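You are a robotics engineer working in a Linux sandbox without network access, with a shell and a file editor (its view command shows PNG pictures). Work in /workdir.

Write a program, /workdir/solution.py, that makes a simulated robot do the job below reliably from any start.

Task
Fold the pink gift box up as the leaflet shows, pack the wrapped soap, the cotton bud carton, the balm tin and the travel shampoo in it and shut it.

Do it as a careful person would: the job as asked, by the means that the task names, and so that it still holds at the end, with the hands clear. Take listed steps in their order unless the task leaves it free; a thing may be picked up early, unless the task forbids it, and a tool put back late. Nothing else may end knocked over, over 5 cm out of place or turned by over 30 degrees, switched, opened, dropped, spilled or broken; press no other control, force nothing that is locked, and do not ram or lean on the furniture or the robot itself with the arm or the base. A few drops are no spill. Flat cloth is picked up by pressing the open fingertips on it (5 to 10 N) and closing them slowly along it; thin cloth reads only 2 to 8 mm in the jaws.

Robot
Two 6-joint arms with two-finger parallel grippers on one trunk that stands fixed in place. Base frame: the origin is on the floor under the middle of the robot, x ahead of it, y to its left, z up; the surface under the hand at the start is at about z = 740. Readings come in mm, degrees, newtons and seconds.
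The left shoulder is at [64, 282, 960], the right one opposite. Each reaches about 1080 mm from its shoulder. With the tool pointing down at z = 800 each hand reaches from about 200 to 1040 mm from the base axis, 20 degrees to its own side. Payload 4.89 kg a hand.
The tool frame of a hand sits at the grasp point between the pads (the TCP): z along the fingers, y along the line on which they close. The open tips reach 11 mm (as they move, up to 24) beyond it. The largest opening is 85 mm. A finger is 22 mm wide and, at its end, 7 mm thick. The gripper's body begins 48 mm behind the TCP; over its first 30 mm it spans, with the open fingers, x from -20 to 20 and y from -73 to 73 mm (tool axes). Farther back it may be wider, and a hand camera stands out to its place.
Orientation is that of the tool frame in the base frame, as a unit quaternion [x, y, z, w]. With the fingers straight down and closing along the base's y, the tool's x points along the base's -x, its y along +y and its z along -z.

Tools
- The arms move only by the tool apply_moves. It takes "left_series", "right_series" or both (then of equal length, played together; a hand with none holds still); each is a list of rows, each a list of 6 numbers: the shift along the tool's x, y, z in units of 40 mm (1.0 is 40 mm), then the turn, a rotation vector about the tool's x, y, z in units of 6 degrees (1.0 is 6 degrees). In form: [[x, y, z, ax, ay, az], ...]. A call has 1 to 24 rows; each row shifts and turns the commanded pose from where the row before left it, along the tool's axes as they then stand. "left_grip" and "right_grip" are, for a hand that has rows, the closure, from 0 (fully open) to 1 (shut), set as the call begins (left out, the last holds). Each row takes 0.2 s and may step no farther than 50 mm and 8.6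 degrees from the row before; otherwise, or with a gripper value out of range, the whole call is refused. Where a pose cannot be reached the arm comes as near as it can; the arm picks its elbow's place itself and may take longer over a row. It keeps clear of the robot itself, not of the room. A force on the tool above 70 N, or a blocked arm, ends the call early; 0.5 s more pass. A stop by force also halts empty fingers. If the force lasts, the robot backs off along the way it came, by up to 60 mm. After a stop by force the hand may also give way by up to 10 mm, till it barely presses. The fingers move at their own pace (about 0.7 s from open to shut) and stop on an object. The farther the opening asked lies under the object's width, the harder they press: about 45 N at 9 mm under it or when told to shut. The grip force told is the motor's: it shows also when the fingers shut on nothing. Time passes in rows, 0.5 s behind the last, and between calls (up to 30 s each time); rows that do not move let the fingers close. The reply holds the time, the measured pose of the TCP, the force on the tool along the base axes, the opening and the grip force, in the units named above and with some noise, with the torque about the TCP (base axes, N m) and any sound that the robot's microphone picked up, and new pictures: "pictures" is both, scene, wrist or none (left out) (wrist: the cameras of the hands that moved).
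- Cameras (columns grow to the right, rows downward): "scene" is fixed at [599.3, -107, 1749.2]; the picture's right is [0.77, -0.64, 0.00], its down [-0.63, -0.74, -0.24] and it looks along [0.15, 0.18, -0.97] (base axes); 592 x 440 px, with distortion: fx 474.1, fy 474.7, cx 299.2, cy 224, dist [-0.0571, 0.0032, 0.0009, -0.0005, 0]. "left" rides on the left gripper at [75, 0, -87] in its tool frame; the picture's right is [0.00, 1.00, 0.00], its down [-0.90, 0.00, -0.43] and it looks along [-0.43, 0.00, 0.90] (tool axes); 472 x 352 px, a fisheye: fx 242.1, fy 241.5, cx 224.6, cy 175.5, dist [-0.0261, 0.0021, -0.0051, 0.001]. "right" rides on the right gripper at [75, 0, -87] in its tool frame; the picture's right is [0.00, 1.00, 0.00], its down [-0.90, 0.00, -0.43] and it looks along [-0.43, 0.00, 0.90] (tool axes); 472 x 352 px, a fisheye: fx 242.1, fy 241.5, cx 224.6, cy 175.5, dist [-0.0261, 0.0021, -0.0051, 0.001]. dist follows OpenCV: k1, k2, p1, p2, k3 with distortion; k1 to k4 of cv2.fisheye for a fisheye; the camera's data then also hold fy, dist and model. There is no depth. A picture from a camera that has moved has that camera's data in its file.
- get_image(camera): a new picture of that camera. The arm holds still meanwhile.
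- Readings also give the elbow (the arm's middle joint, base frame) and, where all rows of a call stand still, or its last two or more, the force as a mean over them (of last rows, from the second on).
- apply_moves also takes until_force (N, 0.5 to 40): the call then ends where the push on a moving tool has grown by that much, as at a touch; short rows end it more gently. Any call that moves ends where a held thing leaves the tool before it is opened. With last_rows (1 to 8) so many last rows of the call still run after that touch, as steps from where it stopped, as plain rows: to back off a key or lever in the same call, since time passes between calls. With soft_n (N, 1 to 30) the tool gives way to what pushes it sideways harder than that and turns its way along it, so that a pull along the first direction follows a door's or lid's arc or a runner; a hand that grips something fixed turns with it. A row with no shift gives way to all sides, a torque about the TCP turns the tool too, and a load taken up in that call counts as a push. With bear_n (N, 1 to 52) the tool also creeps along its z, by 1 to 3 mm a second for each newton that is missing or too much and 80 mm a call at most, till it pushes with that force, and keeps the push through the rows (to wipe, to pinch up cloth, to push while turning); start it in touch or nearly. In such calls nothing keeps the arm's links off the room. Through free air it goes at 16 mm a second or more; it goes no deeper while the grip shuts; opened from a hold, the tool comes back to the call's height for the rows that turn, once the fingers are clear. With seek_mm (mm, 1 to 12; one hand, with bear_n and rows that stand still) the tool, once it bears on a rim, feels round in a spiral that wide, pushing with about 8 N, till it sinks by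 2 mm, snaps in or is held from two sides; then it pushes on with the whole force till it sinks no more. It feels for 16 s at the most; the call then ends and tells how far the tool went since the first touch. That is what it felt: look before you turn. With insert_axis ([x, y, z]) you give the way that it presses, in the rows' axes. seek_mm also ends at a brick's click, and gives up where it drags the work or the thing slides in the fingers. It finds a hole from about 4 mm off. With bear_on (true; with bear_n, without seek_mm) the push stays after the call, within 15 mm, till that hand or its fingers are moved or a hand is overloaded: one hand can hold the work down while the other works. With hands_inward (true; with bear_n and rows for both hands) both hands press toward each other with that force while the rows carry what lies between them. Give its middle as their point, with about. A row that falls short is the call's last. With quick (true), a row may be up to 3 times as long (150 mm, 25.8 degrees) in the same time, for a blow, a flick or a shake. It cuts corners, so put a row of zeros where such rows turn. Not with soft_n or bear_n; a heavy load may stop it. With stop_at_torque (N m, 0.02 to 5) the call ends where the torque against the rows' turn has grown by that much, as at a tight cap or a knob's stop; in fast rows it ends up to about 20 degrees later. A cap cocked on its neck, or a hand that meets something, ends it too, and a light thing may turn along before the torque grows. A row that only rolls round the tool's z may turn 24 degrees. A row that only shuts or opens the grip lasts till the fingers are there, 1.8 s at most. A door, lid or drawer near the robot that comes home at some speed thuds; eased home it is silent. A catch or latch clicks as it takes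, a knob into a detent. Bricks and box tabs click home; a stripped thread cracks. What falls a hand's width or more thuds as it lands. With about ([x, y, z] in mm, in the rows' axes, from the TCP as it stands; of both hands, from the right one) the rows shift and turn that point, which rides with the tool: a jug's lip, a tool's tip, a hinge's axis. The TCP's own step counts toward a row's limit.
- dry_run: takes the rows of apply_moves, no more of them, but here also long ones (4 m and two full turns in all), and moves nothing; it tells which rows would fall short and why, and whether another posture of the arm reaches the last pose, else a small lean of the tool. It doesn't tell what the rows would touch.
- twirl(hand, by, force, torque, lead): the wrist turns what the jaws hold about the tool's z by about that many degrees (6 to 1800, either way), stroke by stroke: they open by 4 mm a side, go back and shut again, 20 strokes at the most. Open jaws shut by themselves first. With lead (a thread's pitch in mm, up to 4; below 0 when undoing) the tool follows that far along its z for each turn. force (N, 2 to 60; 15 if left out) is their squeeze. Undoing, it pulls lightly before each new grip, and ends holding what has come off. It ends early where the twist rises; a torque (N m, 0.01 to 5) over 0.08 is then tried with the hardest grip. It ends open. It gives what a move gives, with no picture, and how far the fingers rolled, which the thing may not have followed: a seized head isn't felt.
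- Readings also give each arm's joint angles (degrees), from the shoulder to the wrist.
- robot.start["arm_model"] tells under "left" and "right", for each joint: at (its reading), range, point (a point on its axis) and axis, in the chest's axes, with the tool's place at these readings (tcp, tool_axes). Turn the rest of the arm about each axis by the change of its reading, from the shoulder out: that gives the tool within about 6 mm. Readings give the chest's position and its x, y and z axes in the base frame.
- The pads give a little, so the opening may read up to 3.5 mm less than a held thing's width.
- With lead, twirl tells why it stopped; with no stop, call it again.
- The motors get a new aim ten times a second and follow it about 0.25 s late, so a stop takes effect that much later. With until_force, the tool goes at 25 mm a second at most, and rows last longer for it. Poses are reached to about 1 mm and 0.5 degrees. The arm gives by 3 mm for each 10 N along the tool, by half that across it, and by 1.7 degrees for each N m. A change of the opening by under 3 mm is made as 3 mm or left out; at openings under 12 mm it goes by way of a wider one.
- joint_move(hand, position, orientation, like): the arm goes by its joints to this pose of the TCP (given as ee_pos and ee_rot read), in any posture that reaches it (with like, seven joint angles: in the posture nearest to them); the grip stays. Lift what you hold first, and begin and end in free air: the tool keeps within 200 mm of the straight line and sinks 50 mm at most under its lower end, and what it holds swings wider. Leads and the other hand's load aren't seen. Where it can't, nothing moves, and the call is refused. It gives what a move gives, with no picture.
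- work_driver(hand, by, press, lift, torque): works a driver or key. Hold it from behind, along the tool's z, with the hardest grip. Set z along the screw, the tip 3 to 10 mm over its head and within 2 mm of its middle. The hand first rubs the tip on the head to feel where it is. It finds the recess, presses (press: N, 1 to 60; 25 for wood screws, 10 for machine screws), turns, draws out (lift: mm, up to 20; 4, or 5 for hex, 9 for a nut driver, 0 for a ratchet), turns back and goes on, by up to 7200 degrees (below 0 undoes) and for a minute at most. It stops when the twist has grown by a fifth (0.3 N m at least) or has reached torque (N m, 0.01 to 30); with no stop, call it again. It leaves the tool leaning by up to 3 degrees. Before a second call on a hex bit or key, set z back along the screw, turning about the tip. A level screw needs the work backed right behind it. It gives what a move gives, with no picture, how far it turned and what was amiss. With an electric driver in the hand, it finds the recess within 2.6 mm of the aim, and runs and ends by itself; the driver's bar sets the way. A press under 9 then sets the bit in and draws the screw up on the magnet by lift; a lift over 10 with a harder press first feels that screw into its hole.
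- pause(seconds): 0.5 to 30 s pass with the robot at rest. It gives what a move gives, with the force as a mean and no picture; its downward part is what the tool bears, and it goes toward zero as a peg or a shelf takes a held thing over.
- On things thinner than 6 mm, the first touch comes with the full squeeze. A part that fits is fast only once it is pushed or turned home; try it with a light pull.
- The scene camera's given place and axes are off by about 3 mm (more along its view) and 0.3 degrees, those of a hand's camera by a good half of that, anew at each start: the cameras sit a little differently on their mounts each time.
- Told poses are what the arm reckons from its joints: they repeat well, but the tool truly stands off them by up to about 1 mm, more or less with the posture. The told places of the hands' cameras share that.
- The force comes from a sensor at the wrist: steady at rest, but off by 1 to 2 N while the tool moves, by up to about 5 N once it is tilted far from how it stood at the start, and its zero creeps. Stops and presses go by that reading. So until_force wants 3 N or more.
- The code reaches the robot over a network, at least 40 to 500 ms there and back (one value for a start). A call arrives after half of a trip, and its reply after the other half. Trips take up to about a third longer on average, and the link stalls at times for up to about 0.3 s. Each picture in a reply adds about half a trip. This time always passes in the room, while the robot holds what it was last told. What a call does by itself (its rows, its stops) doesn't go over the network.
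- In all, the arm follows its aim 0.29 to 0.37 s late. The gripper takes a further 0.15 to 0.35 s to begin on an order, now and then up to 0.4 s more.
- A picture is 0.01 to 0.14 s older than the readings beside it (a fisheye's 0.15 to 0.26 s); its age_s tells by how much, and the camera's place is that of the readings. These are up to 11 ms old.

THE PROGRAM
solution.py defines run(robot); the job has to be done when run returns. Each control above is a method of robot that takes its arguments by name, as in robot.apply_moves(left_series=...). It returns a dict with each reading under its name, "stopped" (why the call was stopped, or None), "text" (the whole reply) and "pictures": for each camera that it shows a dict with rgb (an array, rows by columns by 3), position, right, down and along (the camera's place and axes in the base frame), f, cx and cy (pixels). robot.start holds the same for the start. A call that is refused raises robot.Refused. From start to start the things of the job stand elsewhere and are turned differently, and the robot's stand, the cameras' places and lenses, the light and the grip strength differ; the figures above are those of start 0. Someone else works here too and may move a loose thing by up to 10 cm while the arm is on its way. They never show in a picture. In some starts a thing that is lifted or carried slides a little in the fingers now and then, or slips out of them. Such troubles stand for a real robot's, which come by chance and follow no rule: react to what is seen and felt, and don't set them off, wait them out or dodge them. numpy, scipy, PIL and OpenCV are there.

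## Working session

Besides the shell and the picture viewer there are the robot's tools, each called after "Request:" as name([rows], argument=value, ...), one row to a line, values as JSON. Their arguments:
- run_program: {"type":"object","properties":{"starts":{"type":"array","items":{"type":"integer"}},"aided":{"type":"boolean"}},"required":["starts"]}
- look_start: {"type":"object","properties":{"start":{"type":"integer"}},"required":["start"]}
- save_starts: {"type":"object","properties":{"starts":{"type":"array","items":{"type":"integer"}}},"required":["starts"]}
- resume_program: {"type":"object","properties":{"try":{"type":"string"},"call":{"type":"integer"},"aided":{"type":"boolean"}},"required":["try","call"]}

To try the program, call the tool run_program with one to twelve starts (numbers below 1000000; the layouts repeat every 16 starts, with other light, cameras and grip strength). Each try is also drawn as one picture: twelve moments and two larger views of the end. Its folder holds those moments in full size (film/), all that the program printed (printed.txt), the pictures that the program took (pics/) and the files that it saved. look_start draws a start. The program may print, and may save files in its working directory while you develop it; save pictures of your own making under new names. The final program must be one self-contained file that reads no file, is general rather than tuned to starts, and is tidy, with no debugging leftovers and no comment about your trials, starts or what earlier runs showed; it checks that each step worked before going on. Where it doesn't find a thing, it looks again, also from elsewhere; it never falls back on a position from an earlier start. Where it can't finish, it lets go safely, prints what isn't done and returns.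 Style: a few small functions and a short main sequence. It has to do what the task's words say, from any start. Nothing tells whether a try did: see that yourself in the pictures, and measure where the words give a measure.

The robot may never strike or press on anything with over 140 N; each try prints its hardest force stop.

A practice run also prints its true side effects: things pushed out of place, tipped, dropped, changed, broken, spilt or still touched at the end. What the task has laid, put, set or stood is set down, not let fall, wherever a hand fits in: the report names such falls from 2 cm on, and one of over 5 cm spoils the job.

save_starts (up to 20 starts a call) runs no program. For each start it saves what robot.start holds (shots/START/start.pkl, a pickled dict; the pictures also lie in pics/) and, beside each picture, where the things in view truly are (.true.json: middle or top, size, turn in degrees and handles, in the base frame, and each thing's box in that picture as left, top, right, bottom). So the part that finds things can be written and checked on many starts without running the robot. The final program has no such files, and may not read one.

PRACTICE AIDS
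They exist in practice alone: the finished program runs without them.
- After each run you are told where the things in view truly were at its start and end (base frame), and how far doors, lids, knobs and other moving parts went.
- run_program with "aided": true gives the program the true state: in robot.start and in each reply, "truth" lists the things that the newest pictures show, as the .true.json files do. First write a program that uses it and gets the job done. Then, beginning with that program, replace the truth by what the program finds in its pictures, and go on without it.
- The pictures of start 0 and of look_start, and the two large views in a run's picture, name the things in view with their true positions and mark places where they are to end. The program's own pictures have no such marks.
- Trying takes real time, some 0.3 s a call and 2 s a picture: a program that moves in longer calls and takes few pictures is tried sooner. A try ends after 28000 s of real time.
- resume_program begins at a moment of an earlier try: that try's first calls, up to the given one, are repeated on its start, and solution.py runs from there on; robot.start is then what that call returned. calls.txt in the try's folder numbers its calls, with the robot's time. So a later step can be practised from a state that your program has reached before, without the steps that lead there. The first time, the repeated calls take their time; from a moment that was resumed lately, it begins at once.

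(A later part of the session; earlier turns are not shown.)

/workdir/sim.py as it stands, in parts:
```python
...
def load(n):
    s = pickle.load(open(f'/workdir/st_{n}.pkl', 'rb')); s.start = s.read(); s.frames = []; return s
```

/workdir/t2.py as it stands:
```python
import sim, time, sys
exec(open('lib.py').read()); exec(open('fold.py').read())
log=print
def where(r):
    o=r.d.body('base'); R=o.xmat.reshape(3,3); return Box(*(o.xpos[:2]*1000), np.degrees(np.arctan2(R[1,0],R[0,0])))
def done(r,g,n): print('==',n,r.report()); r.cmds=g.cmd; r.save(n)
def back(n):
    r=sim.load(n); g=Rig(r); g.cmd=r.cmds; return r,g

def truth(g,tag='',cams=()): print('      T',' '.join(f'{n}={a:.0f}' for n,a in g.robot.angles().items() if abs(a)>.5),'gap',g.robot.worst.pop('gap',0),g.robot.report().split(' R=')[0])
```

```bash
cd /workdir; ls -la; cat lib.py
```

```text
total 42996
drwxr-xr-x  7 agent agent     4096 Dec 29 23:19 .
drwxr-xr-x 22 root  root      4096 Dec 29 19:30 ..
-rwxr-xr-x  1 agent agent      229 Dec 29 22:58 L.sh
-rw-r--r--  1 agent agent      910 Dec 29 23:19 e.py
-rw-r--r--  1 agent agent    11328 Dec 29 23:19 fold.py
-rw-r--r--  1 agent agent    11328 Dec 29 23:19 fold_bak1.py
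-rw-r--r--  1 agent agent     5329 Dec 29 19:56 lib.py
-rw-r--r--  1 agent agent        0 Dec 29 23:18 log.txt
drwxr-xr-x  2 agent agent     4096 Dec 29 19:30 pics
drwxr-xr-x 20 agent agent     4096 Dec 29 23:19 runs
drwxr-xr-x 18 agent agent     4096 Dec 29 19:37 shots
-rw-r--r--  1 agent agent    18812 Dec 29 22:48 sim.py
-rw-r--r--  1 agent agent    17567 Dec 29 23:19 solution.py
-rw-r--r--  1 agent agent   842719 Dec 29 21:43 st_e1.pkl
-rw-r--r--  1 agent agent   797391 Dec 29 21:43 st_e2.pkl
-rw-r--r--  1 agent agent  8976974 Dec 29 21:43 st_f.pkl
-rw-r--r--  1 agent agent 19988237 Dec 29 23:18 st_l.pkl
-rw-r--r--  1 agent agent   763551 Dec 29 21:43 st_s1.pkl
-rw-r--r--  1 agent agent   834799 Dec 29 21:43 st_s2.pkl
-rw-r--r--  1 agent agent 11664063 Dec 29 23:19 st_z.pkl
drwxr-xr-x  3 agent agent     4096 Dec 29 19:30 start0
-rw-r--r--  1 agent agent      992 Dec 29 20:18 t1.py
-rw-r--r--  1 agent agent      542 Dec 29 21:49 t2.py
-rw-r--r--  1 agent agent      381 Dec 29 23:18 t3.py
-rw-r--r--  1 agent agent      227 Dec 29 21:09 t4.py
-rw-r--r--  1 agent agent      193 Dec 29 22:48 t5.py
-rw-r--r--  1 agent agent      319 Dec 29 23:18 t6.py
-rw-r--r--  1 agent agent      555 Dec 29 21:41 top16.py
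drwxr-xr-x  2 agent agent     4096 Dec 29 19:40 v
-rw-r--r--  1 agent agent     1091 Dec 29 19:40 vis.py
import numpy as np, cv2, json, pickle
from scipy.spatial.transform import Rotation as Rot, Slerp
np.set_printoptions(precision=1, suppress=True, linewidth=200)
HANDS = ('left', 'right')
A = lambda *v: np.array(v, float)
def unit(v):
    v = np.asarray(v, float); return v / np.linalg.norm(v)
def rot(axis, deg):
    return Rot.from_rotvec(unit(axis) * np.radians(deg)).as_matrix()
def tool(z, y):
    z = unit(z); y = unit(np.asarray(y, float) - z * (z @ y)); return np.column_stack([np.cross(y, z), y, z])
DOWN = tool([0, 0, -1], [0, 1, 0])

class Rig:
    def __init__(s, robot):
        s.robot = robot; s.last = robot.start; s.n = 0
        s.cmd = {h: s.pose(h) for h in HANDS}
    def pose(s, h):
        return np.array(s.last[h + '_ee_pos']), Rot.from_quat(s.last[h + '_ee_rot']).as_matrix()
    def force(s, h):
        return np.array(s.last[h + '_contact_force'])
    def call(s, name, **kw):
        r = getattr(s.robot, name)(**kw); s.n += 1
        if 'left_ee_pos' in r: s.last = r
        return r
    def rows(s, h, poses):
        p, R = s.cmd[h]; out = []
        for q, Q in poses:
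            out.append([*(R.T @ (q - p) / 40), *(Rot.from_matrix(R.T @ Q).as_rotvec(degrees=True) / 6)]); p, R = q, Q
        return [[float(x) for x in r] for r in out]
    def go(s, left=None, right=None, mm=40, deg=7, grip={}, **kw):
        ways = {h: ([w] if isinstance(w, tuple) else w) for h, w in zip(HANDS, (left, right)) if w is not None}
        at = {h: s.cmd[h] for h in ways}; poses = {h: [] for h in ways}
        for i in range(max(map(len, ways.values()))):
            to = {h: w[min(i, len(w) - 1)] for h, w in ways.items()}
            rv = {h: Rot.from_matrix(at[h][1].T @ to[h][1]).as_rotvec() for h in ways}
            n = max(1, *[int(np.ceil(max(np.linalg.norm(to[h][0] - at[h][0]) / mm, np.degrees(np.linalg.norm(rv[h])) / deg) - 1e-6)) for h in ways])
            for h in ways:
                poses[h] += [(at[h][0] + (to[h][0] - at[h][0]) * k / n, at[h][1] @ Rot.from_rotvec(rv[h] * k / n).as_matrix()) for k in range(1, n + 1)]
            at = to
        N = len(next(iter(poses.values()))); pics = kw.pop('pictures', None)
        for i in range(0, N, 24):
            args = {h + '_series': s.rows(h, poses[h][i:i + 24]) for h in ways}
            args.update({h + '_grip': float(g) for h, g in grip.items()})
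            if pics and i + 24 >= N: args['pictures'] = pics
            r = s.call('apply_moves', **args, **kw)
            for h in ways: s.cmd[h] = poses[h][min(i + 24, N) - 1]
            if r['stopped']:
                for h in ways: s.cmd[h] = s.pose(h)
                break
        return r
    def show(s, tag=''):
        r = s.last
        print(f"[{s.n}] {tag} t={r['time_s']}", 'STOP:' + str(r['stopped']) if r['stopped'] else '', *[f"| {h[0]} {np.array(r[h+'_ee_pos'])} err{s.pose(h)[0]-s.cmd[h][0]} F{s.force(h)} w{r[h+'_gripper_width']}" for h in HANDS])
    def pic(s, cam, name=None):
        r = s.call('get_image', camera=cam)
        p = r['pictures'][cam]
        if name: pickle.dump(p, open(name + '.pkl', 'wb'))
        return r

LOG = open('log.txt', 'w')
def log(*a):
    print(*a, file=LOG, flush=True)
def _show(s, tag='', *hands):
    r = s.last
    extra = [l[:160] for l in r['text'].split('\n') if not l.startswith(('time_s', 'left_', 'right_', 'chest', 'left joints', 'right joints', 'taken', 'head pan'))]
    extra = ['TOUCH' if 'changed by as much as was asked' in l or 'the force on the tool changed' in l else l for l in extra]
    log(f"[{s.n}] {tag}", *[f"| {h[0]} e{s.pose(h)[0]-s.cmd[h][0]} F{s.force(h)}" + (f" w{r[h+'_gripper_width']}" if r[h+'_gripper_width'] > .5 else '') for h in hands or HANDS], *extra)
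Rig.show = _show
SHORT = {'right lid wing':'Rw','left lid wing':'Lw','right back ear':'Rbe','left back ear':'Lbe','right front ear':'Rfe','left front ear':'Lfe','right side':'R','left side':'L','lid':'lid','back wall':'back','lid flap':'flap','front wall':'front','wall top':'top','inner wall':'inner'}
def truth(g, tag='', cams=('scene',)):
    T = {}
    for c in cams:
        for t in g.call('get_image', camera=c).get('truth', []): T[t['name']] = t
    b = T.get('pink gift box')
    log(f'   T[{g.n}] {tag}', b and (b['centre'], b['yaw'], b['tilt']), ' '.join(f"{s}={T['pink gift box '+n]['now']:.1f}" for n, s in SHORT.items() if abs(T.get('pink gift box ' + n, {}).get('now', 0)) > .25))
    return T
TIP = 23.8
class Box:
    def __init__(s, x, y, yaw):
        s.o = A(x, y, 740); s.R = rot([0, 0, 1], yaw)
    def tip(s, p, R, reach=TIP):
        return s.o + s.R @ (np.asarray(p, float) - R[:, 2] * reach), s.R @ R
def hand(cam, lean=0, toward=None):
    """camera side at azimuth cam; hand leans by lean toward azimuth toward"""
    toward = cam if toward is None else toward
    R = rot([0, 0, 1], cam + 180) @ DOWN
    t = np.radians(toward)
    return rot([-np.sin(t), np.cos(t), 0], lean) @ R
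def cs(d): return np.cos(np.radians(d)), np.sin(np.radians(d))

def hold(g, h, pose, n=15):
    p, R = pose
    g.go(**{h: (p + A(0, 0, 12), R)})
    g.go(**{h: (p - A(0, 0, 6), R)}, mm=3, until_force=4)
    g.go(**{h: [g.cmd[h]] * 4}, bear_n=n, bear_on=True); g.cmd[h] = g.pose(h); g.show('hold')
def lift(g, h, dz=15):
    p, R = g.cmd[h]
    g.go(**{h: (p + A(0, 0, dz), R)}); g.show('lift'); g.cmd[h] = g.pose(h)
```

```bash
cd /workdir; cat fold.py; cat e.py; cat vis.py; cat L.sh; cat t3.py
```

```text
CARD = 1.45
OTHER = {'left': 'right', 'right': 'left'}
HAND_AT = {1: 'left', -1: 'right'}
UP = A(0, 0, 1)
CLEAR = 125

class Crease:
    """A fold line of the flat card: a point on it, the way to the panel's free edge, and the distance to that edge."""
    def __init__(s, x, y, out, length):
        s.at, s.out, s.length = A(x, y, 0), A(*cs(out), 0), length
    def point(s, u, z):
        return s.at + s.out * u + UP * z

def over(pose, z):
    return A(*pose[0][:2], 740 + TIP + z), pose[1]

def press(g, B, h, xy, R, n=32, z=6):
    g.go(**{h: B.tip([*xy, z + 6], R)}, mm=20)
    g.go(**{h: B.tip([*xy, z - 10], R)}, mm=3, until_force=4)
    p, Q = g.cmd[h]
    g.go(**{h: [(p - UP * n / 3.5, Q)] * 4}, mm=5, bear_n=n, bear_on=True, insert_axis=list(Q.T @ -UP)); g.show('press', h)

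def rise(g, *hands, z=CLEAR):
    g.go(**{h: over(g.cmd[h], z) for h in hands})
    for h in hands:
        if np.linalg.norm(g.pose(h)[0] - g.cmd[h][0]) > 1.8: g.cmd[h] = g.pose(h)

def T(g, h):
    if DEV: truth(g, '', (h,))
DEV = False
FLAP = 165

def find_edge(g, B, h, c, R):
    """Feel for the table and for a flat panel's free edge. Returns the placer of the finger's face."""
    L = c.length
    g.go(**{h: B.tip(c.point(L + 18, 8), R)})
    g.go(**{h: B.tip(c.point(L + 18, -5), R)}, mm=3, until_force=4)
    floor = g.cmd[h][0][2] - B.tip([0, 0, 0], R)[0][2]
    g.go(**{h: B.tip(c.point(L + 18, floor + 1.2), R)})
    g.go(**{h: B.tip(c.point(L, floor + 1.2), R)}, mm=1.5, until_force=3.5)
    edge = (B.R.T @ (g.cmd[h][0] - B.tip(c.point(L, 0), R)[0])) @ c.out
    log(f'floor {floor:.1f} edge {edge - 11:.1f}')
    return lambda u, z: B.tip(c.point(u + edge, z + floor), R)

def circle(face, r, top, step=4):
    return [face(*(r * A(*cs(a)))) for a in np.linspace(0, top, int(top / step) + 1)]

def prise(g, h, face, L, top, push):
    """Bend a flat panel up by friction at its free edge and let it back, so that the edge stays off the table."""
    r = L - push
    g.go(**{h: [face(L + 3, 0), face(L + 2, -1), face(r, -1), face(r, -1)] + circle(face, r, top)[1:]}, mm=3 + L / 50); g.show('bite', h); T(g, h)
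    g.go(**{h: circle(face, L - push / 2, top)[:1:-1] + [face(L + 4, L / 8), face(L + 4, 0)]}, mm=8); T(g, h)

def on_face(r, a):
    c, s = cs(a)
    return r * c + CARD * s, CARD + r * s - CARD * c

def fold_panel(g, B, h, c, R, top, dwell):
    L = c.length; r = .76 * L
    face = find_edge(g, B, h, c, R); prise(g, h, face, L, 21, 5.5)
    g.go(**{h: [face((L - 3.5) * cs(a)[0], max(0, L * cs(a)[1] - .13 * L)) for a in np.linspace(7, 62, 10)]}, mm=5); g.show('raised', h); T(g, h)
    g.go(**{h: [face(*on_face(r, a)) for a in np.linspace(90, top, 6)]}, mm=6); g.show('folded', h); T(g, h)
    if dwell: g.call('pause', seconds=dwell)
    g.go(**{h: [face(*on_face(r, a)) for a in np.linspace(top, 90, 4)] + [face(.6 * L, r)]}, mm=10)

def hold_base(g, B, s):
    """The hand at side s comes over the box and the other one presses its base down."""
    h = HAND_AT[s]; az = 90 - 90 * s; W, H = hand(az), hand(az + 180, 20)
    g.go(**{h: B.tip([145 * s, 0, CLEAR], W), OTHER[h]: B.tip([-42 * s, 0, CLEAR], H)}, grip={'left': 1, 'right': 1})
    press(g, B, OTHER[h], (-42 * s, 0), H)

def fold_side(g, B, s):
    h = HAND_AT[s]; az = 90 - 90 * s
    fold_panel(g, B, h, Crease(81.5 * s, 0, az, 45), hand(az), 162, 8)
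    rise(g, h)

def fold_ears(g, B, s):
    h = HAND_AT[s]
    for e, top, dwell in ((1, 165, 8), (-1, 150, 4)):
        W = hand(90 - 90 * s - 40 * s * e)
        def at(a, off=0, r=38):
            c, n = cs(a); normal = A(s * c, e * n, 0)
            reach = 11 * abs(normal @ W[:, 0]) + 8 * abs(normal @ W[:, 1])
            return B.tip(A(s * 81.5, e * 66, 16) + r * A(-s * n, e * c, 0) + normal * (CARD + off + reach), W)
        g.go(**{h: [over(at(-45, 20), 75), at(-45, 20)]})
        g.go(**{h: [at(a, max(0, 4 - a / 4)) for a in np.linspace(-45, top, 14)]}, mm=14); g.show('ear', h); T(g, h)
        g.call('pause', seconds=dwell)
        g.go(**{h: [at(a) for a in np.linspace(top, 70, 5)] + [at(55, 12), over(at(55, 12), 75)]}, mm=25); T(g, h)
    W = hand(90 - 90 * s); side = lambda u, z: B.tip([s * (92.5 + u), 0, z], W)
    g.go(**{h: [side(30, 75), side(30, 28), side(0, 28), side(0, 28), side(20, 28)]}, mm=25)
    rise(g, h)

def reach(w):
    return np.interp(w, [0, 17, 43, 64, 85], [23.8, 24.3, 22.1, 18.2, 10.9])

def chain(front, top, r=49.6):
    return 45 * A(*cs(front)) + r * A(*cs(front + top))

def fold_front(g, B):
    h = 'left'; W, H = hand(90), hand(150, 25, 125)
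    c = Crease(15, -69.2, -90, 94.6)
    g.go(left=B.tip(c.point(113, CLEAR), W), right=B.tip([-8, 35, CLEAR], H))
    press(g, B, 'right', (-8, 35), H)
    face = find_edge(g, B, h, c, W); prise(g, h, face, c.length, 30, 5.3)
    g.go(left=circle(face, 90, 55), mm=6); g.show('raised', h); T(g, h)
    g.go(left=[face(30, 76), face(-4, 76)], mm=7); g.show('upright', h); T(g, h)
    g.call('pause', seconds=5)
    g.go(left=[face(30, 72), face(80, 60)], mm=15); T(g, h)

def roll_front(g, B):
    h = 'left'; J = hand(0); c = Crease(15, -69.2, -90, 94.6)
    def outer(u, z, w=50): return B.tip(c.point(u - w / 2, z), J, reach=reach(w))
    def inner(u, z, w=34): return outer(u + w, z, w)
    g.go(left=[over(g.cmd[h], 100), inner(88, 100), inner(88, 58)], grip={h: 1 - 34 / 85})
    g.go(left=[inner(u + 8, z) for u, z in ((56, 58), (25, 72), (0, 80), (-14, 78), (-25, 69), (-31, 58), (-32, 49))], mm=6); g.show('rolled', h); T(g, h)
    g.go(left=[inner(-25, 40), inner(-25, 30), inner(-24, 14)], mm=5, until_force=25); g.show('down', h); T(g, h)
    g.go(left=[outer(CARD, 14, 24)] * 2, grip={h: 1 - 22 / 85}); g.show(22, h)
    g.go(left=[outer(CARD, z, w) for z, w in ((14, 22), (15, 20), (16, 18), (17, 15), (18, 12), (20, 10), (20, 10))], grip={h: 1 - 6 / 85}); g.show('pinch', h); T(g, h)
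    g.go(left=[outer(CARD, 14, 10)] * 2); g.show('pinch', h); T(g, h)
    g.go(left=[outer(CARD, 14, 10)] * 2, grip={h: 1 - 24 / 85})
    rise(g, h)

def find_free_edge(g, B, h, c, R, depth=10):
    """Feel for a panel's edge that overhangs the table. Returns the placer of the finger's face."""
    L = c.length
    g.go(**{h: [B.tip(c.point(L + 20, 10), R), B.tip(c.point(L + 20, -depth), R)]})
    g.go(**{h: B.tip(c.point(L, -depth), R)}, mm=1.5, until_force=3.5)
    edge = (B.R.T @ (g.cmd[h][0] - B.tip(c.point(L, 0), R)[0])) @ c.out; log(f'edge {edge - 11:.1f}')
    return lambda u, z: B.tip(c.point(u + edge, z), R)

def raise_back(g, B, edge, radii, dwell):
    """A leaning finger under the overhanging edge swings back wall and lid up."""
    h = 'right'; W, H = hand(0, 33, 180), hand(-45, 25)
    def at(a, out=0):
        u, z = on_face(np.interp(a, (0, 90), radii), a)
        return B.tip(A(-edge - out, 69.1 + u + 8, z) + W[:, 2] * np.interp(a, (0, 90), (20, 30)) - W[:, 0] * 11, W)
    rise(g, 'left', 'right')
    g.go(left=B.tip([30, 0, CLEAR], H), right=over(at(0, 35), CLEAR), grip={'left': 1, 'right': 1})
    press(g, B, 'left', (30, 0), H, 25)
    g.go(right=[at(-2, 35), at(-2)], mm=25)
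    g.go(right=[at(a) for a in np.linspace(0, 45, 10)], mm=20); g.show('raised', h); T(g, h)
    g.go(right=[at(a) for a in np.linspace(50, 96, 10)], mm=25); g.show('upright', h); T(g, h)
    if dwell: g.call('pause', seconds=dwell)
    g.go(right=[at(a) for a in np.linspace(85, 25, 7)] + [at(25, 85), over(at(25, 85), 190)], mm=40); T(g, h)

def hold_lid(g, B, s):
    """The hand across from side s presses the lid flat."""
    h = HAND_AT[-s]; H = hand(90 + 90 * s, 30, 90 + 110 * s)
    g.go(**{h: B.tip([-20 * s, 167, 175 if s > 0 else 70], H)})
    press(g, B, h, (-20 * s, 167), H, 38, 9)

def fold_flap(g, B):
    h = 'left'; W = hand(90, 20, 0); c = Crease(-20, 242.1, 90, 37); L = c.length
    g.go(left=[B.tip([130, 300, 170], W), B.tip(c.point(L + 20, 60), W)])
    face = find_free_edge(g, B, h, c, W, 8)
    g.go(left=[face((L - 4.5) * cs(a)[0], L * cs(a)[1] - 8) for a in np.linspace(0, 62, 11)], mm=5); g.show('raised', h); T(g, h)
    g.go(left=face(*on_face(25, 100)), mm=6); g.show('folded', h); T(g, h)
    g.go(left=[face(L + 5, 28), face(L + 5, 70)], mm=15); T(g, h)
    g.go(left=B.tip([135, 300, 70], hand(0)))

def fold_wing(g, B, s):
    h = HAND_AT[s]; az = 90 - 90 * s; c = Crease(77 * s, 167, az, 36.3)
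    g.go(**{h: B.tip(c.point(c.length + 18, 70), hand(az))})
    fold_panel(g, B, h, c, hand(az), 160, 8); T(g, h)
    rise(g, h, z=70)

def fold_lid(g, B):
    raise_back(g, B, 70.5, (175, 190), 0); hold_lid(g, B, 1); rise(g, 'left', z=170); T(g, 'left')
    fold_flap(g, B); fold_wing(g, B, 1)
    hold_lid(g, B, -1); rise(g, 'right', z=70); fold_wing(g, B, -1)

def raise_lid(g, B):
    raise_back(g, B, 78.5, (163, 160), 8); rise(g, 'left', z=200)

def shut(g, B):
    H = hand(-90, 35, 0); X = 35; w = 78
    def tucker(y, z): return B.tip([X - 6.5, y - 11, z + 4.6], H)
    def finger(y, z, lean, side=-1):
        """The pushing hand with its front (or rear) fingertip's inner edge at this place."""
        c, s = cs(lean)
        return B.tip([X, y - side * c * w / 2, z + side * s * w / 2], hand(180, lean, 90), reach(w))
    def pusher(u, z, roll=90, lean=0): return B.tip([X, 69.1 + u + np.interp(roll, (90, 135, 180), (11, 13, 8)), z], hand(roll, lean, 90))
    def lid(e, r, roll, lean): return pusher(*(on_face(r, 180 - e) + A(0, 45 - 8 * cs(lean)[1])), roll, lean)
    def cage(e, y=70, z=37):
        lean = e + np.degrees(np.arcsin((48 - z) * cs(e)[0] / w)); return finger(y, z, lean, 1)
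    def flap(e, f, r=27):
        u, z = A(69.1, 46.45) + 128 * A(*cs(180 - e)) + on_face(r, 180 - e + f) - A(0, CARD); return tucker(u, z)
    g.go(left=B.tip([64, -66, 150], H), right=pusher(165, 200), grip={'left': 1, 'right': 1})
    press(g, B, 'left', (64, -66), H, 22, 52); T(g, 'left')
    g.go(right=[pusher(165, 85)] + [pusher(172 * cs(a)[0], 172 * cs(a)[1] - 13) for a in np.linspace(35, 90, 10)], mm=25); g.show('upright'); T(g, 'right')
    g.go(right=[lid(*k) for k in np.linspace((90, 110, 90, 0), (65, 100, 90, 0), 4)] + [lid(*k) for k in np.linspace((60, 95, 105, 4), (36, 72, 180, 26), 7)], mm=14); g.show(36); T(g, 'right')
    g.go(right=[finger(80, 58, 26, 1)] * 2, mm=8, grip={'right': 1 - w / 85}); g.show('open'); T(g, 'right')
    g.go(right=[cage(30, 80), cage(30, 72)], mm=8); g.show(30); T(g, 'right')
    p, R = g.cmd['left']; g.go(left=[(p + UP * 12, R), B.tip([85, -110, 70], H)]); g.cmd['left'] = g.pose('left'); T(g, 'right')
    g.go(left=[B.tip([85, -110, 125], H), tucker(-72, 125)], right=cage(30)); T(g, 'right')
    way = [(30, flap(30, 40)), (29, flap(29, 55)), (27, flap(27, 70)), (24, flap(24, 85)), (21, flap(21, 100)), (19, tucker(-52.5, 62)), (16, tucker(-54, 57)), (13, tucker(-56, 54)), (9, tucker(-59, 54))]
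    for part in (way[:4], way[4:6], way[6:8], way[8:]):
        g.go(left=[k for e, k in part], right=[cage(e) for e, k in part], mm=6); g.show(part[-1][0]); T(g, 'right')
    g.go(left=[tucker(-80, 62), tucker(-100, 110)], mm=15); T(g, 'left')
    g.go(right=cage(3), mm=5); g.show(3); T(g, 'left')
    g.go(right=cage(-3), mm=5, until_force=15); g.show('home'); T(g, 'left')
    g.call('pause', seconds=8)
    p, R = g.cmd['right']; g.go(right=(p + UP * 12 + B.R[:, 1] * 8, R), mm=3); g.show(5); T(g, 'left')
    rise(g, 'right', z=190); g.call('pause', seconds=5); T(g, 'left')
def seen(g, cams=('scene',)):
    b = truth(g, 'box', cams).get('pink gift box'); return Box(*b['centre'][:2], b['yaw'])
def dry(g, tag, h, *poses):
    r = g.call('dry_run', **{h + '_series': g.rows(h, poses)}); log('DRY', tag, r['text'][:130].replace('\n', ' '))
def run(robot):
    global DEV
    g = Rig(robot); B = Box(665, 4, 92); ALL = ('scene', 'left', 'right')
    DEV = True
    for x, y in ((505, 0), (505, 30), (505, 60), (490, 30), (490, 60), (490, 100)):
        C = Box(x, y, 90); W = hand(0, 33, 180)
        dry(g, f'{x},{y}', 'right', C.tip([-150, 200, 150], hand(90)), C.tip([-105, 252, 125], W), C.tip([-105, 252, -30], W), C.tip([-70, 252, -30], W))
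        dry(g, f'{x},{y} out', 'right', C.tip([-150, 200, 150], hand(90)), C.tip([-70, 240, 50], W), C.tip([-160, 240, 50], W), C.tip([-160, 240, 190], W))
    fold_lid(g, B); raise_lid(g, B); B = seen(g, ALL)
    shut(g, B); seen(g, ALL)
import numpy as np, cv2, json, pickle
def load(png):
    p=json.load(open(png[:-4]+'.json')); p={k:(np.array(v) if isinstance(v,list) else v) for k,v in p.items()}
    p['rgb']=cv2.imread(png)[:,:,::-1].copy(); return p
def project(p,P):
    P=np.asarray(P,float); d=P-p['position']; x,y,z=d@p['right'],d@p['down'],d@p['along']; k=p.get('dist',np.zeros(5))
    if p.get('model')=='fisheye':
        r=np.hypot(x,y)+1e-9; t=np.arctan2(r,z); s=t*(1+k[0]*t**2+k[1]*t**4+k[2]*t**6+k[3]*t**8)/r; u,v=x*s,y*s
    else:
        x,y=x/z,y/z; r2=x*x+y*y; s=1+k[0]*r2+k[1]*r2**2+k[4]*r2**3
        u=x*s+2*k[2]*x*y+k[3]*(r2+2*x*x); v=y*s+k[2]*(r2+2*y*y)+2*k[3]*x*y
    return np.stack([p['cx']+p['f']*u,p['cy']+p.get('fy',p['f'])*v],-1)
def rectify(p,o,ex,ey,xr,yr,res):
    xs=np.arange(xr[0],xr[1],res); ys=np.arange(yr[0],yr[1],res); X,Y=np.meshgrid(xs,ys)
    uv=project(p,np.asarray(o,float)+X[...,None]*ex+Y[...,None]*ey).astype(np.float32)
    return cv2.remap(p['rgb'],uv[...,0],uv[...,1],cv2.INTER_CUBIC)
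def save(n,im): cv2.imwrite('/workdir/v/'+n+'.png',np.ascontiguousarray(im[:,:,::-1]))
#!/bin/sh
cat ${1:-$(ls -d runs/*|tail -1)}/log.txt | sed -E 's/[RL][bf]e=9[0-9.]* ?//g; s/[RL]fe=89[0-9.]* ?//g; s/[RL]=(90|89)\.[0-9] ?//g; s/front=89[0-9.]* ?//; s/top=9[45][0-9.]* ?//; s/inner=8[34][0-9.]* ?//' | cut -c1-260
exec(open('t2.py').read())
r=sim.Robot(x=620,rho=.53); g=Rig(r); r.view=[(-60,35)]; DEV=True
hold_base(g,where(r),1); fold_side(g,where(r),1); rise(g,'right'); done(r,g,'s1')
hold_base(g,where(r),-1); fold_side(g,where(r),-1); done(r,g,'s2')
fold_ears(g,where(r),-1); done(r,g,'e1'); rise(g,'left')
hold_base(g,where(r),1); fold_ears(g,where(r),1); rise(g,'right'); done(r,g,'e2')
```

```bash
cd /workdir; cat top16.py; ls shots/0/pics runs/019* ; cat shots/0/pics/000_scene.true.json | head -c 3000; echo; cat shots/0/pics/000_scene.json; python3 -c "
import pickle
s=pickle.load(open('shots/0/start.pkl','rb'))
for k,v in s.items():
    print(k, str(v)[:300] if k not in('pictures',) else {c:list(p.keys()) for c,p in v.items()})
"
```

```text
import vis, numpy as np, cv2
ims=[]
for s in range(16):
    p=vis.load(f'shots/{s}/pics/000_scene.png') if True else None
    im=vis.rectify(p,[0,0,740],np.array([0,-1.,0]),np.array([-1.,0,0]),(-640,640),(-1150,-200),3.2)
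    for x in range(300,1101,100):
        r=int((1150-x)/3.2); cv2.line(im,(0,r),(8,r),(255,0,0),1); cv2.line(im,(196,r),(204,r),(255,0,0),1); cv2.putText(im,str(x),(9,r+4),0,.33,(255,255,0))
    cv2.putText(im,str(s),(360,20),0,.7,(0,255,0),2); ims.append(im)
vis.save('a',np.vstack([np.hstack(ims[i:i+4]) for i in range(0,16,4)]))
runs/019_start1:
calls.txt
film
film.png
log.txt
pics
printed.txt
solution.py

shots/0/pics:
000_left.json
000_left.png
000_left.true.json
000_right.json
000_right.png
000_right.true.json
000_scene.json
000_scene.png
000_scene.true.json
{"time_s": 0.0, "things": [{"name": "pink gift box", "centre": [811.0, 54.0, 741.0], "size": [163.0, 138.0, 3.0], "yaw": 76.0, "tilt": 0, "foot_top_z": [740.0, 743.0], "box": [282, 173, 372, 266]}, {"name": "wrapped soap", "centre": [739.0, 249.0, 749.0], "size": [62.0, 40.0, 19.0], "yaw": 151.0, "tilt": 0, "foot_top_z": [740.0, 759.0], "box": [230, 161, 260, 184]}, {"name": "pink gift box inside", "top": [809.0, 54.0, 743.0], "size": [136.0, 101.0], "yaw": 76.0}, {"name": "cotton bud carton", "centre": [756.0, 350.0, 749.0], "size": [76.0, 38.0, 18.0], "yaw": -28.0, "tilt": 0, "foot_top_z": [740.0, 758.0], "box": [205, 124, 242, 149]}, {"name": "balm tin", "centre": [833.0, -296.0, 749.0], "size": [41.0, 41.0, 18.0], "yaw": -129.0, "tilt": 0, "foot_top_z": [740.0, 758.0], "box": [434, 326, 456, 347]}, {"name": "travel shampoo", "centre": [882.0, -150.0, 749.0], "size": [34.0, 70.0, 19.0], "yaw": -169.0, "tilt": 1, "foot_top_z": [739.0, 759.0], "box": [397, 252, 432, 284]}, {"name": "pink gift box right lid wing", "centre": [659.0, 190.0, 741.0], "handles": [[652.0, 204.0, 741.0]], "moves": "turns", "axis": [0.97, -0.25, 0.0], "pivot": [657.0, 173.0, 741.0], "now": 0.0, "shut_open": [90.0, 0.0], "box": [213, 204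, 262, 232]}, {"name": "pink gift box right back ear", "centre": [748.0, 177.0, 741.0], "handles": [[729.0, 178.0, 741.0]], "moves": "turns", "axis": [0.25, 0.97, 0.0], "pivot": [773.0, 172.0, 741.0], "now": 0.0, "shut_open": [90.0, 0.0], "box": [256, 182, 283, 208]}, {"name": "pink gift box left back ear", "centre": [697.0, -24.0, 741.0], "handles": [[680.0, -10.0, 741.0]], "moves": "turns", "axis": [0.25, 0.97, 0.0], "pivot": [721.0, -31.0, 741.0], "now": 0.0, "shut_open": [90.0, 0.0], "box": [295, 266, 325, 289]}, {"name": "pink gift box right side", "centre": [837.0, 155.0, 741.0], "moves": "turns", "axis": [0.97, -0.25, 0.0], "pivot": [831.0, 133.0, 741.0], "now": 0.0, "shut_open": [90.0, 0.0], "box": [275, 157, 336, 199]}, {"name": "pink gift box left side", "centre": [785.0, -47.0, 741.0], "moves": "turns", "axis": [-0.97, 0.25, 0.0], "pivot": [790.0, -25.0, 741.0], "now": 0.0, "shut_open": [90.0, 0.0], "box": [316, 238, 380, 284]}, {"name": "pink gift box lid", "centre": [638.0, 98.0, 741.0], "moves": "turns", "axis": [0.25, 0.97, 0.0], "pivot": [700.0, 82.0, 741.0], "now": 0.0, "shut_open": [90.0, 0.0], "box": [210, 210, 294, 299]}, {"name": "pink gift box back wall", "centre": [722.0, 77.0, 741.0], "moves": "turns", "axis": [0.25, 0.97, 0.0], "pivot": [744.0, 71.0, 741.0], "now": -0.0, "shut_open": [90.0, 0.0], "box": [264, 199, 314, 275]}, {"name": "pink gift box left lid wing", "centre": [612.0, 8.0, 741.0], "handles": [[599.0, -1.0, 741.0]], "moves": "turns", "axis": [-0.97, 0.25, 0.0], "pivot": [619.0, 24.0, 741.0], "now": 0.0, "shut_open": [90.0, 0.0], "box": [243, 274, 292, 310]}, {"name": "pink gift box lid flap", "centre": [559.0, 119.0, 741.0], "handles": [[548.0, 121.0, 741.0]], "moves": "turns", "axis": [0.25, 0.97, 0.
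{"position": [599.3, -107.0, 1749.2], "right": [0.7652, -0.6438, 0.0], "down": [-0.6252, -0.7432, -0.2382], "along": [0.1533, 0.1823, -0.9712], "f": 474.1, "cx": 299.2, "cy": 224.0, "fy": 474.7, "dist": [-0.0571, 0.0032, 0.0009, -0.0005, 0], "model": "radial", "age_s": 0.114}stopped None
text time_s: 0.0
left_ee_pos: [709.0, 305.4, 1026.7]
left_ee_rot: [0.001, 1.0, 0.0, 0.0]
left_contact_force: [0.0, 0.0, 0.0]
left_torque: [0.0, 0.0, 0.0]
left_gripper_width: 85.3
left_grasp_force: 0.1
left_joint angles: [-1.7, 22.5, 0.0, 79.9, 102.4, 90.0, -1.8]
left_elbow: [223.0, 418.0, 1353.1]
right_e
time_s 0.0
left_ee_pos [709.0, 305.4, 1026.7]
left_ee_rot [0.001, 1.0, 0.0, 0.0]
left_contact_force [0.0, 0.0, 0.0]
left_torque [0.0, 0.0, 0.0]
left_gripper_width 85.3
left_grasp_force 0.1
left_joint angles [-1.7, 22.5, 0.0, 79.9, 102.4, 90.0, -1.8]
left_elbow [223.0, 418.0, 1353.1]
right_ee_pos [661.9, -264.5, 984.4]
right_ee_rot [0.0, 1.0, 0.0, 0.0]
right_contact_force [0.0, 0.0, 0.0]
right_torque [0.0, 0.0, 0.0]
right_gripper_width 85.3
right_grasp_force 0.0
right_joint angles [2.1, 19.1, 0.0, 91.0, 110.1, 90.0, 2.1]
right_elbow [199.1, -407.8, 1362.0]
chest position [0.0, 0.0, 960.1]
chest axes [[1.0, -0.0002, 0.0], [0.0002, 1.0, 0.0], [0.0, 0.0, 1.0]]
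pictures {'scene': ['position', 'right', 'down', 'along', 'f', 'cx', 'cy', 'fy', 'dist', 'model', 'age_s', 'rgb'], 'right': ['position', 'right', 'down', 'along', 'f', 'cx', 'cy', 'fy', 'dist', 'model', 'age_s', 'rgb'], 'left': ['position', 'right', 'down', 'along', 'f', 'cx', 'cy', 'fy', 'dist', 'model', 'age_s', 'rgb']}
arm_model {'left': {'at': [-1.71, 22.47, 0.0, 79.88, 102.37, 90.0, -1.76], 'range': [[-170.0, 170.0], [-95.0, 112.0], [0.0, 0.0], [2.0, 164.0], [-66.0, 273.0], [-170.0, 170.0], [-175.0, 175.0]], 'point': [[60.0, 420.0, 0.0], [64.1, 282.1, 0.0], [64.1, 282.1, 0.0], [222.6, 417.8, 392.7], [605.3, 429.3, 308.9],
```

```bash
cd /workdir; python3 -c "
import cv2,numpy as np
for k in range(2):
    ims=[cv2.imread(f'shots/{i}/pics/000_scene.png') for i in range(8*k,8*k+8)]
    ims=[cv2.resize(i,(500,372),interpolation=cv2.INTER_AREA) for i in ims]
    cv2.imwrite(f'v/all{k}.png',np.vstack([np.hstack(ims[:4]),np.hstack(ims[4:])]))
"
```

```text
(no output)
```

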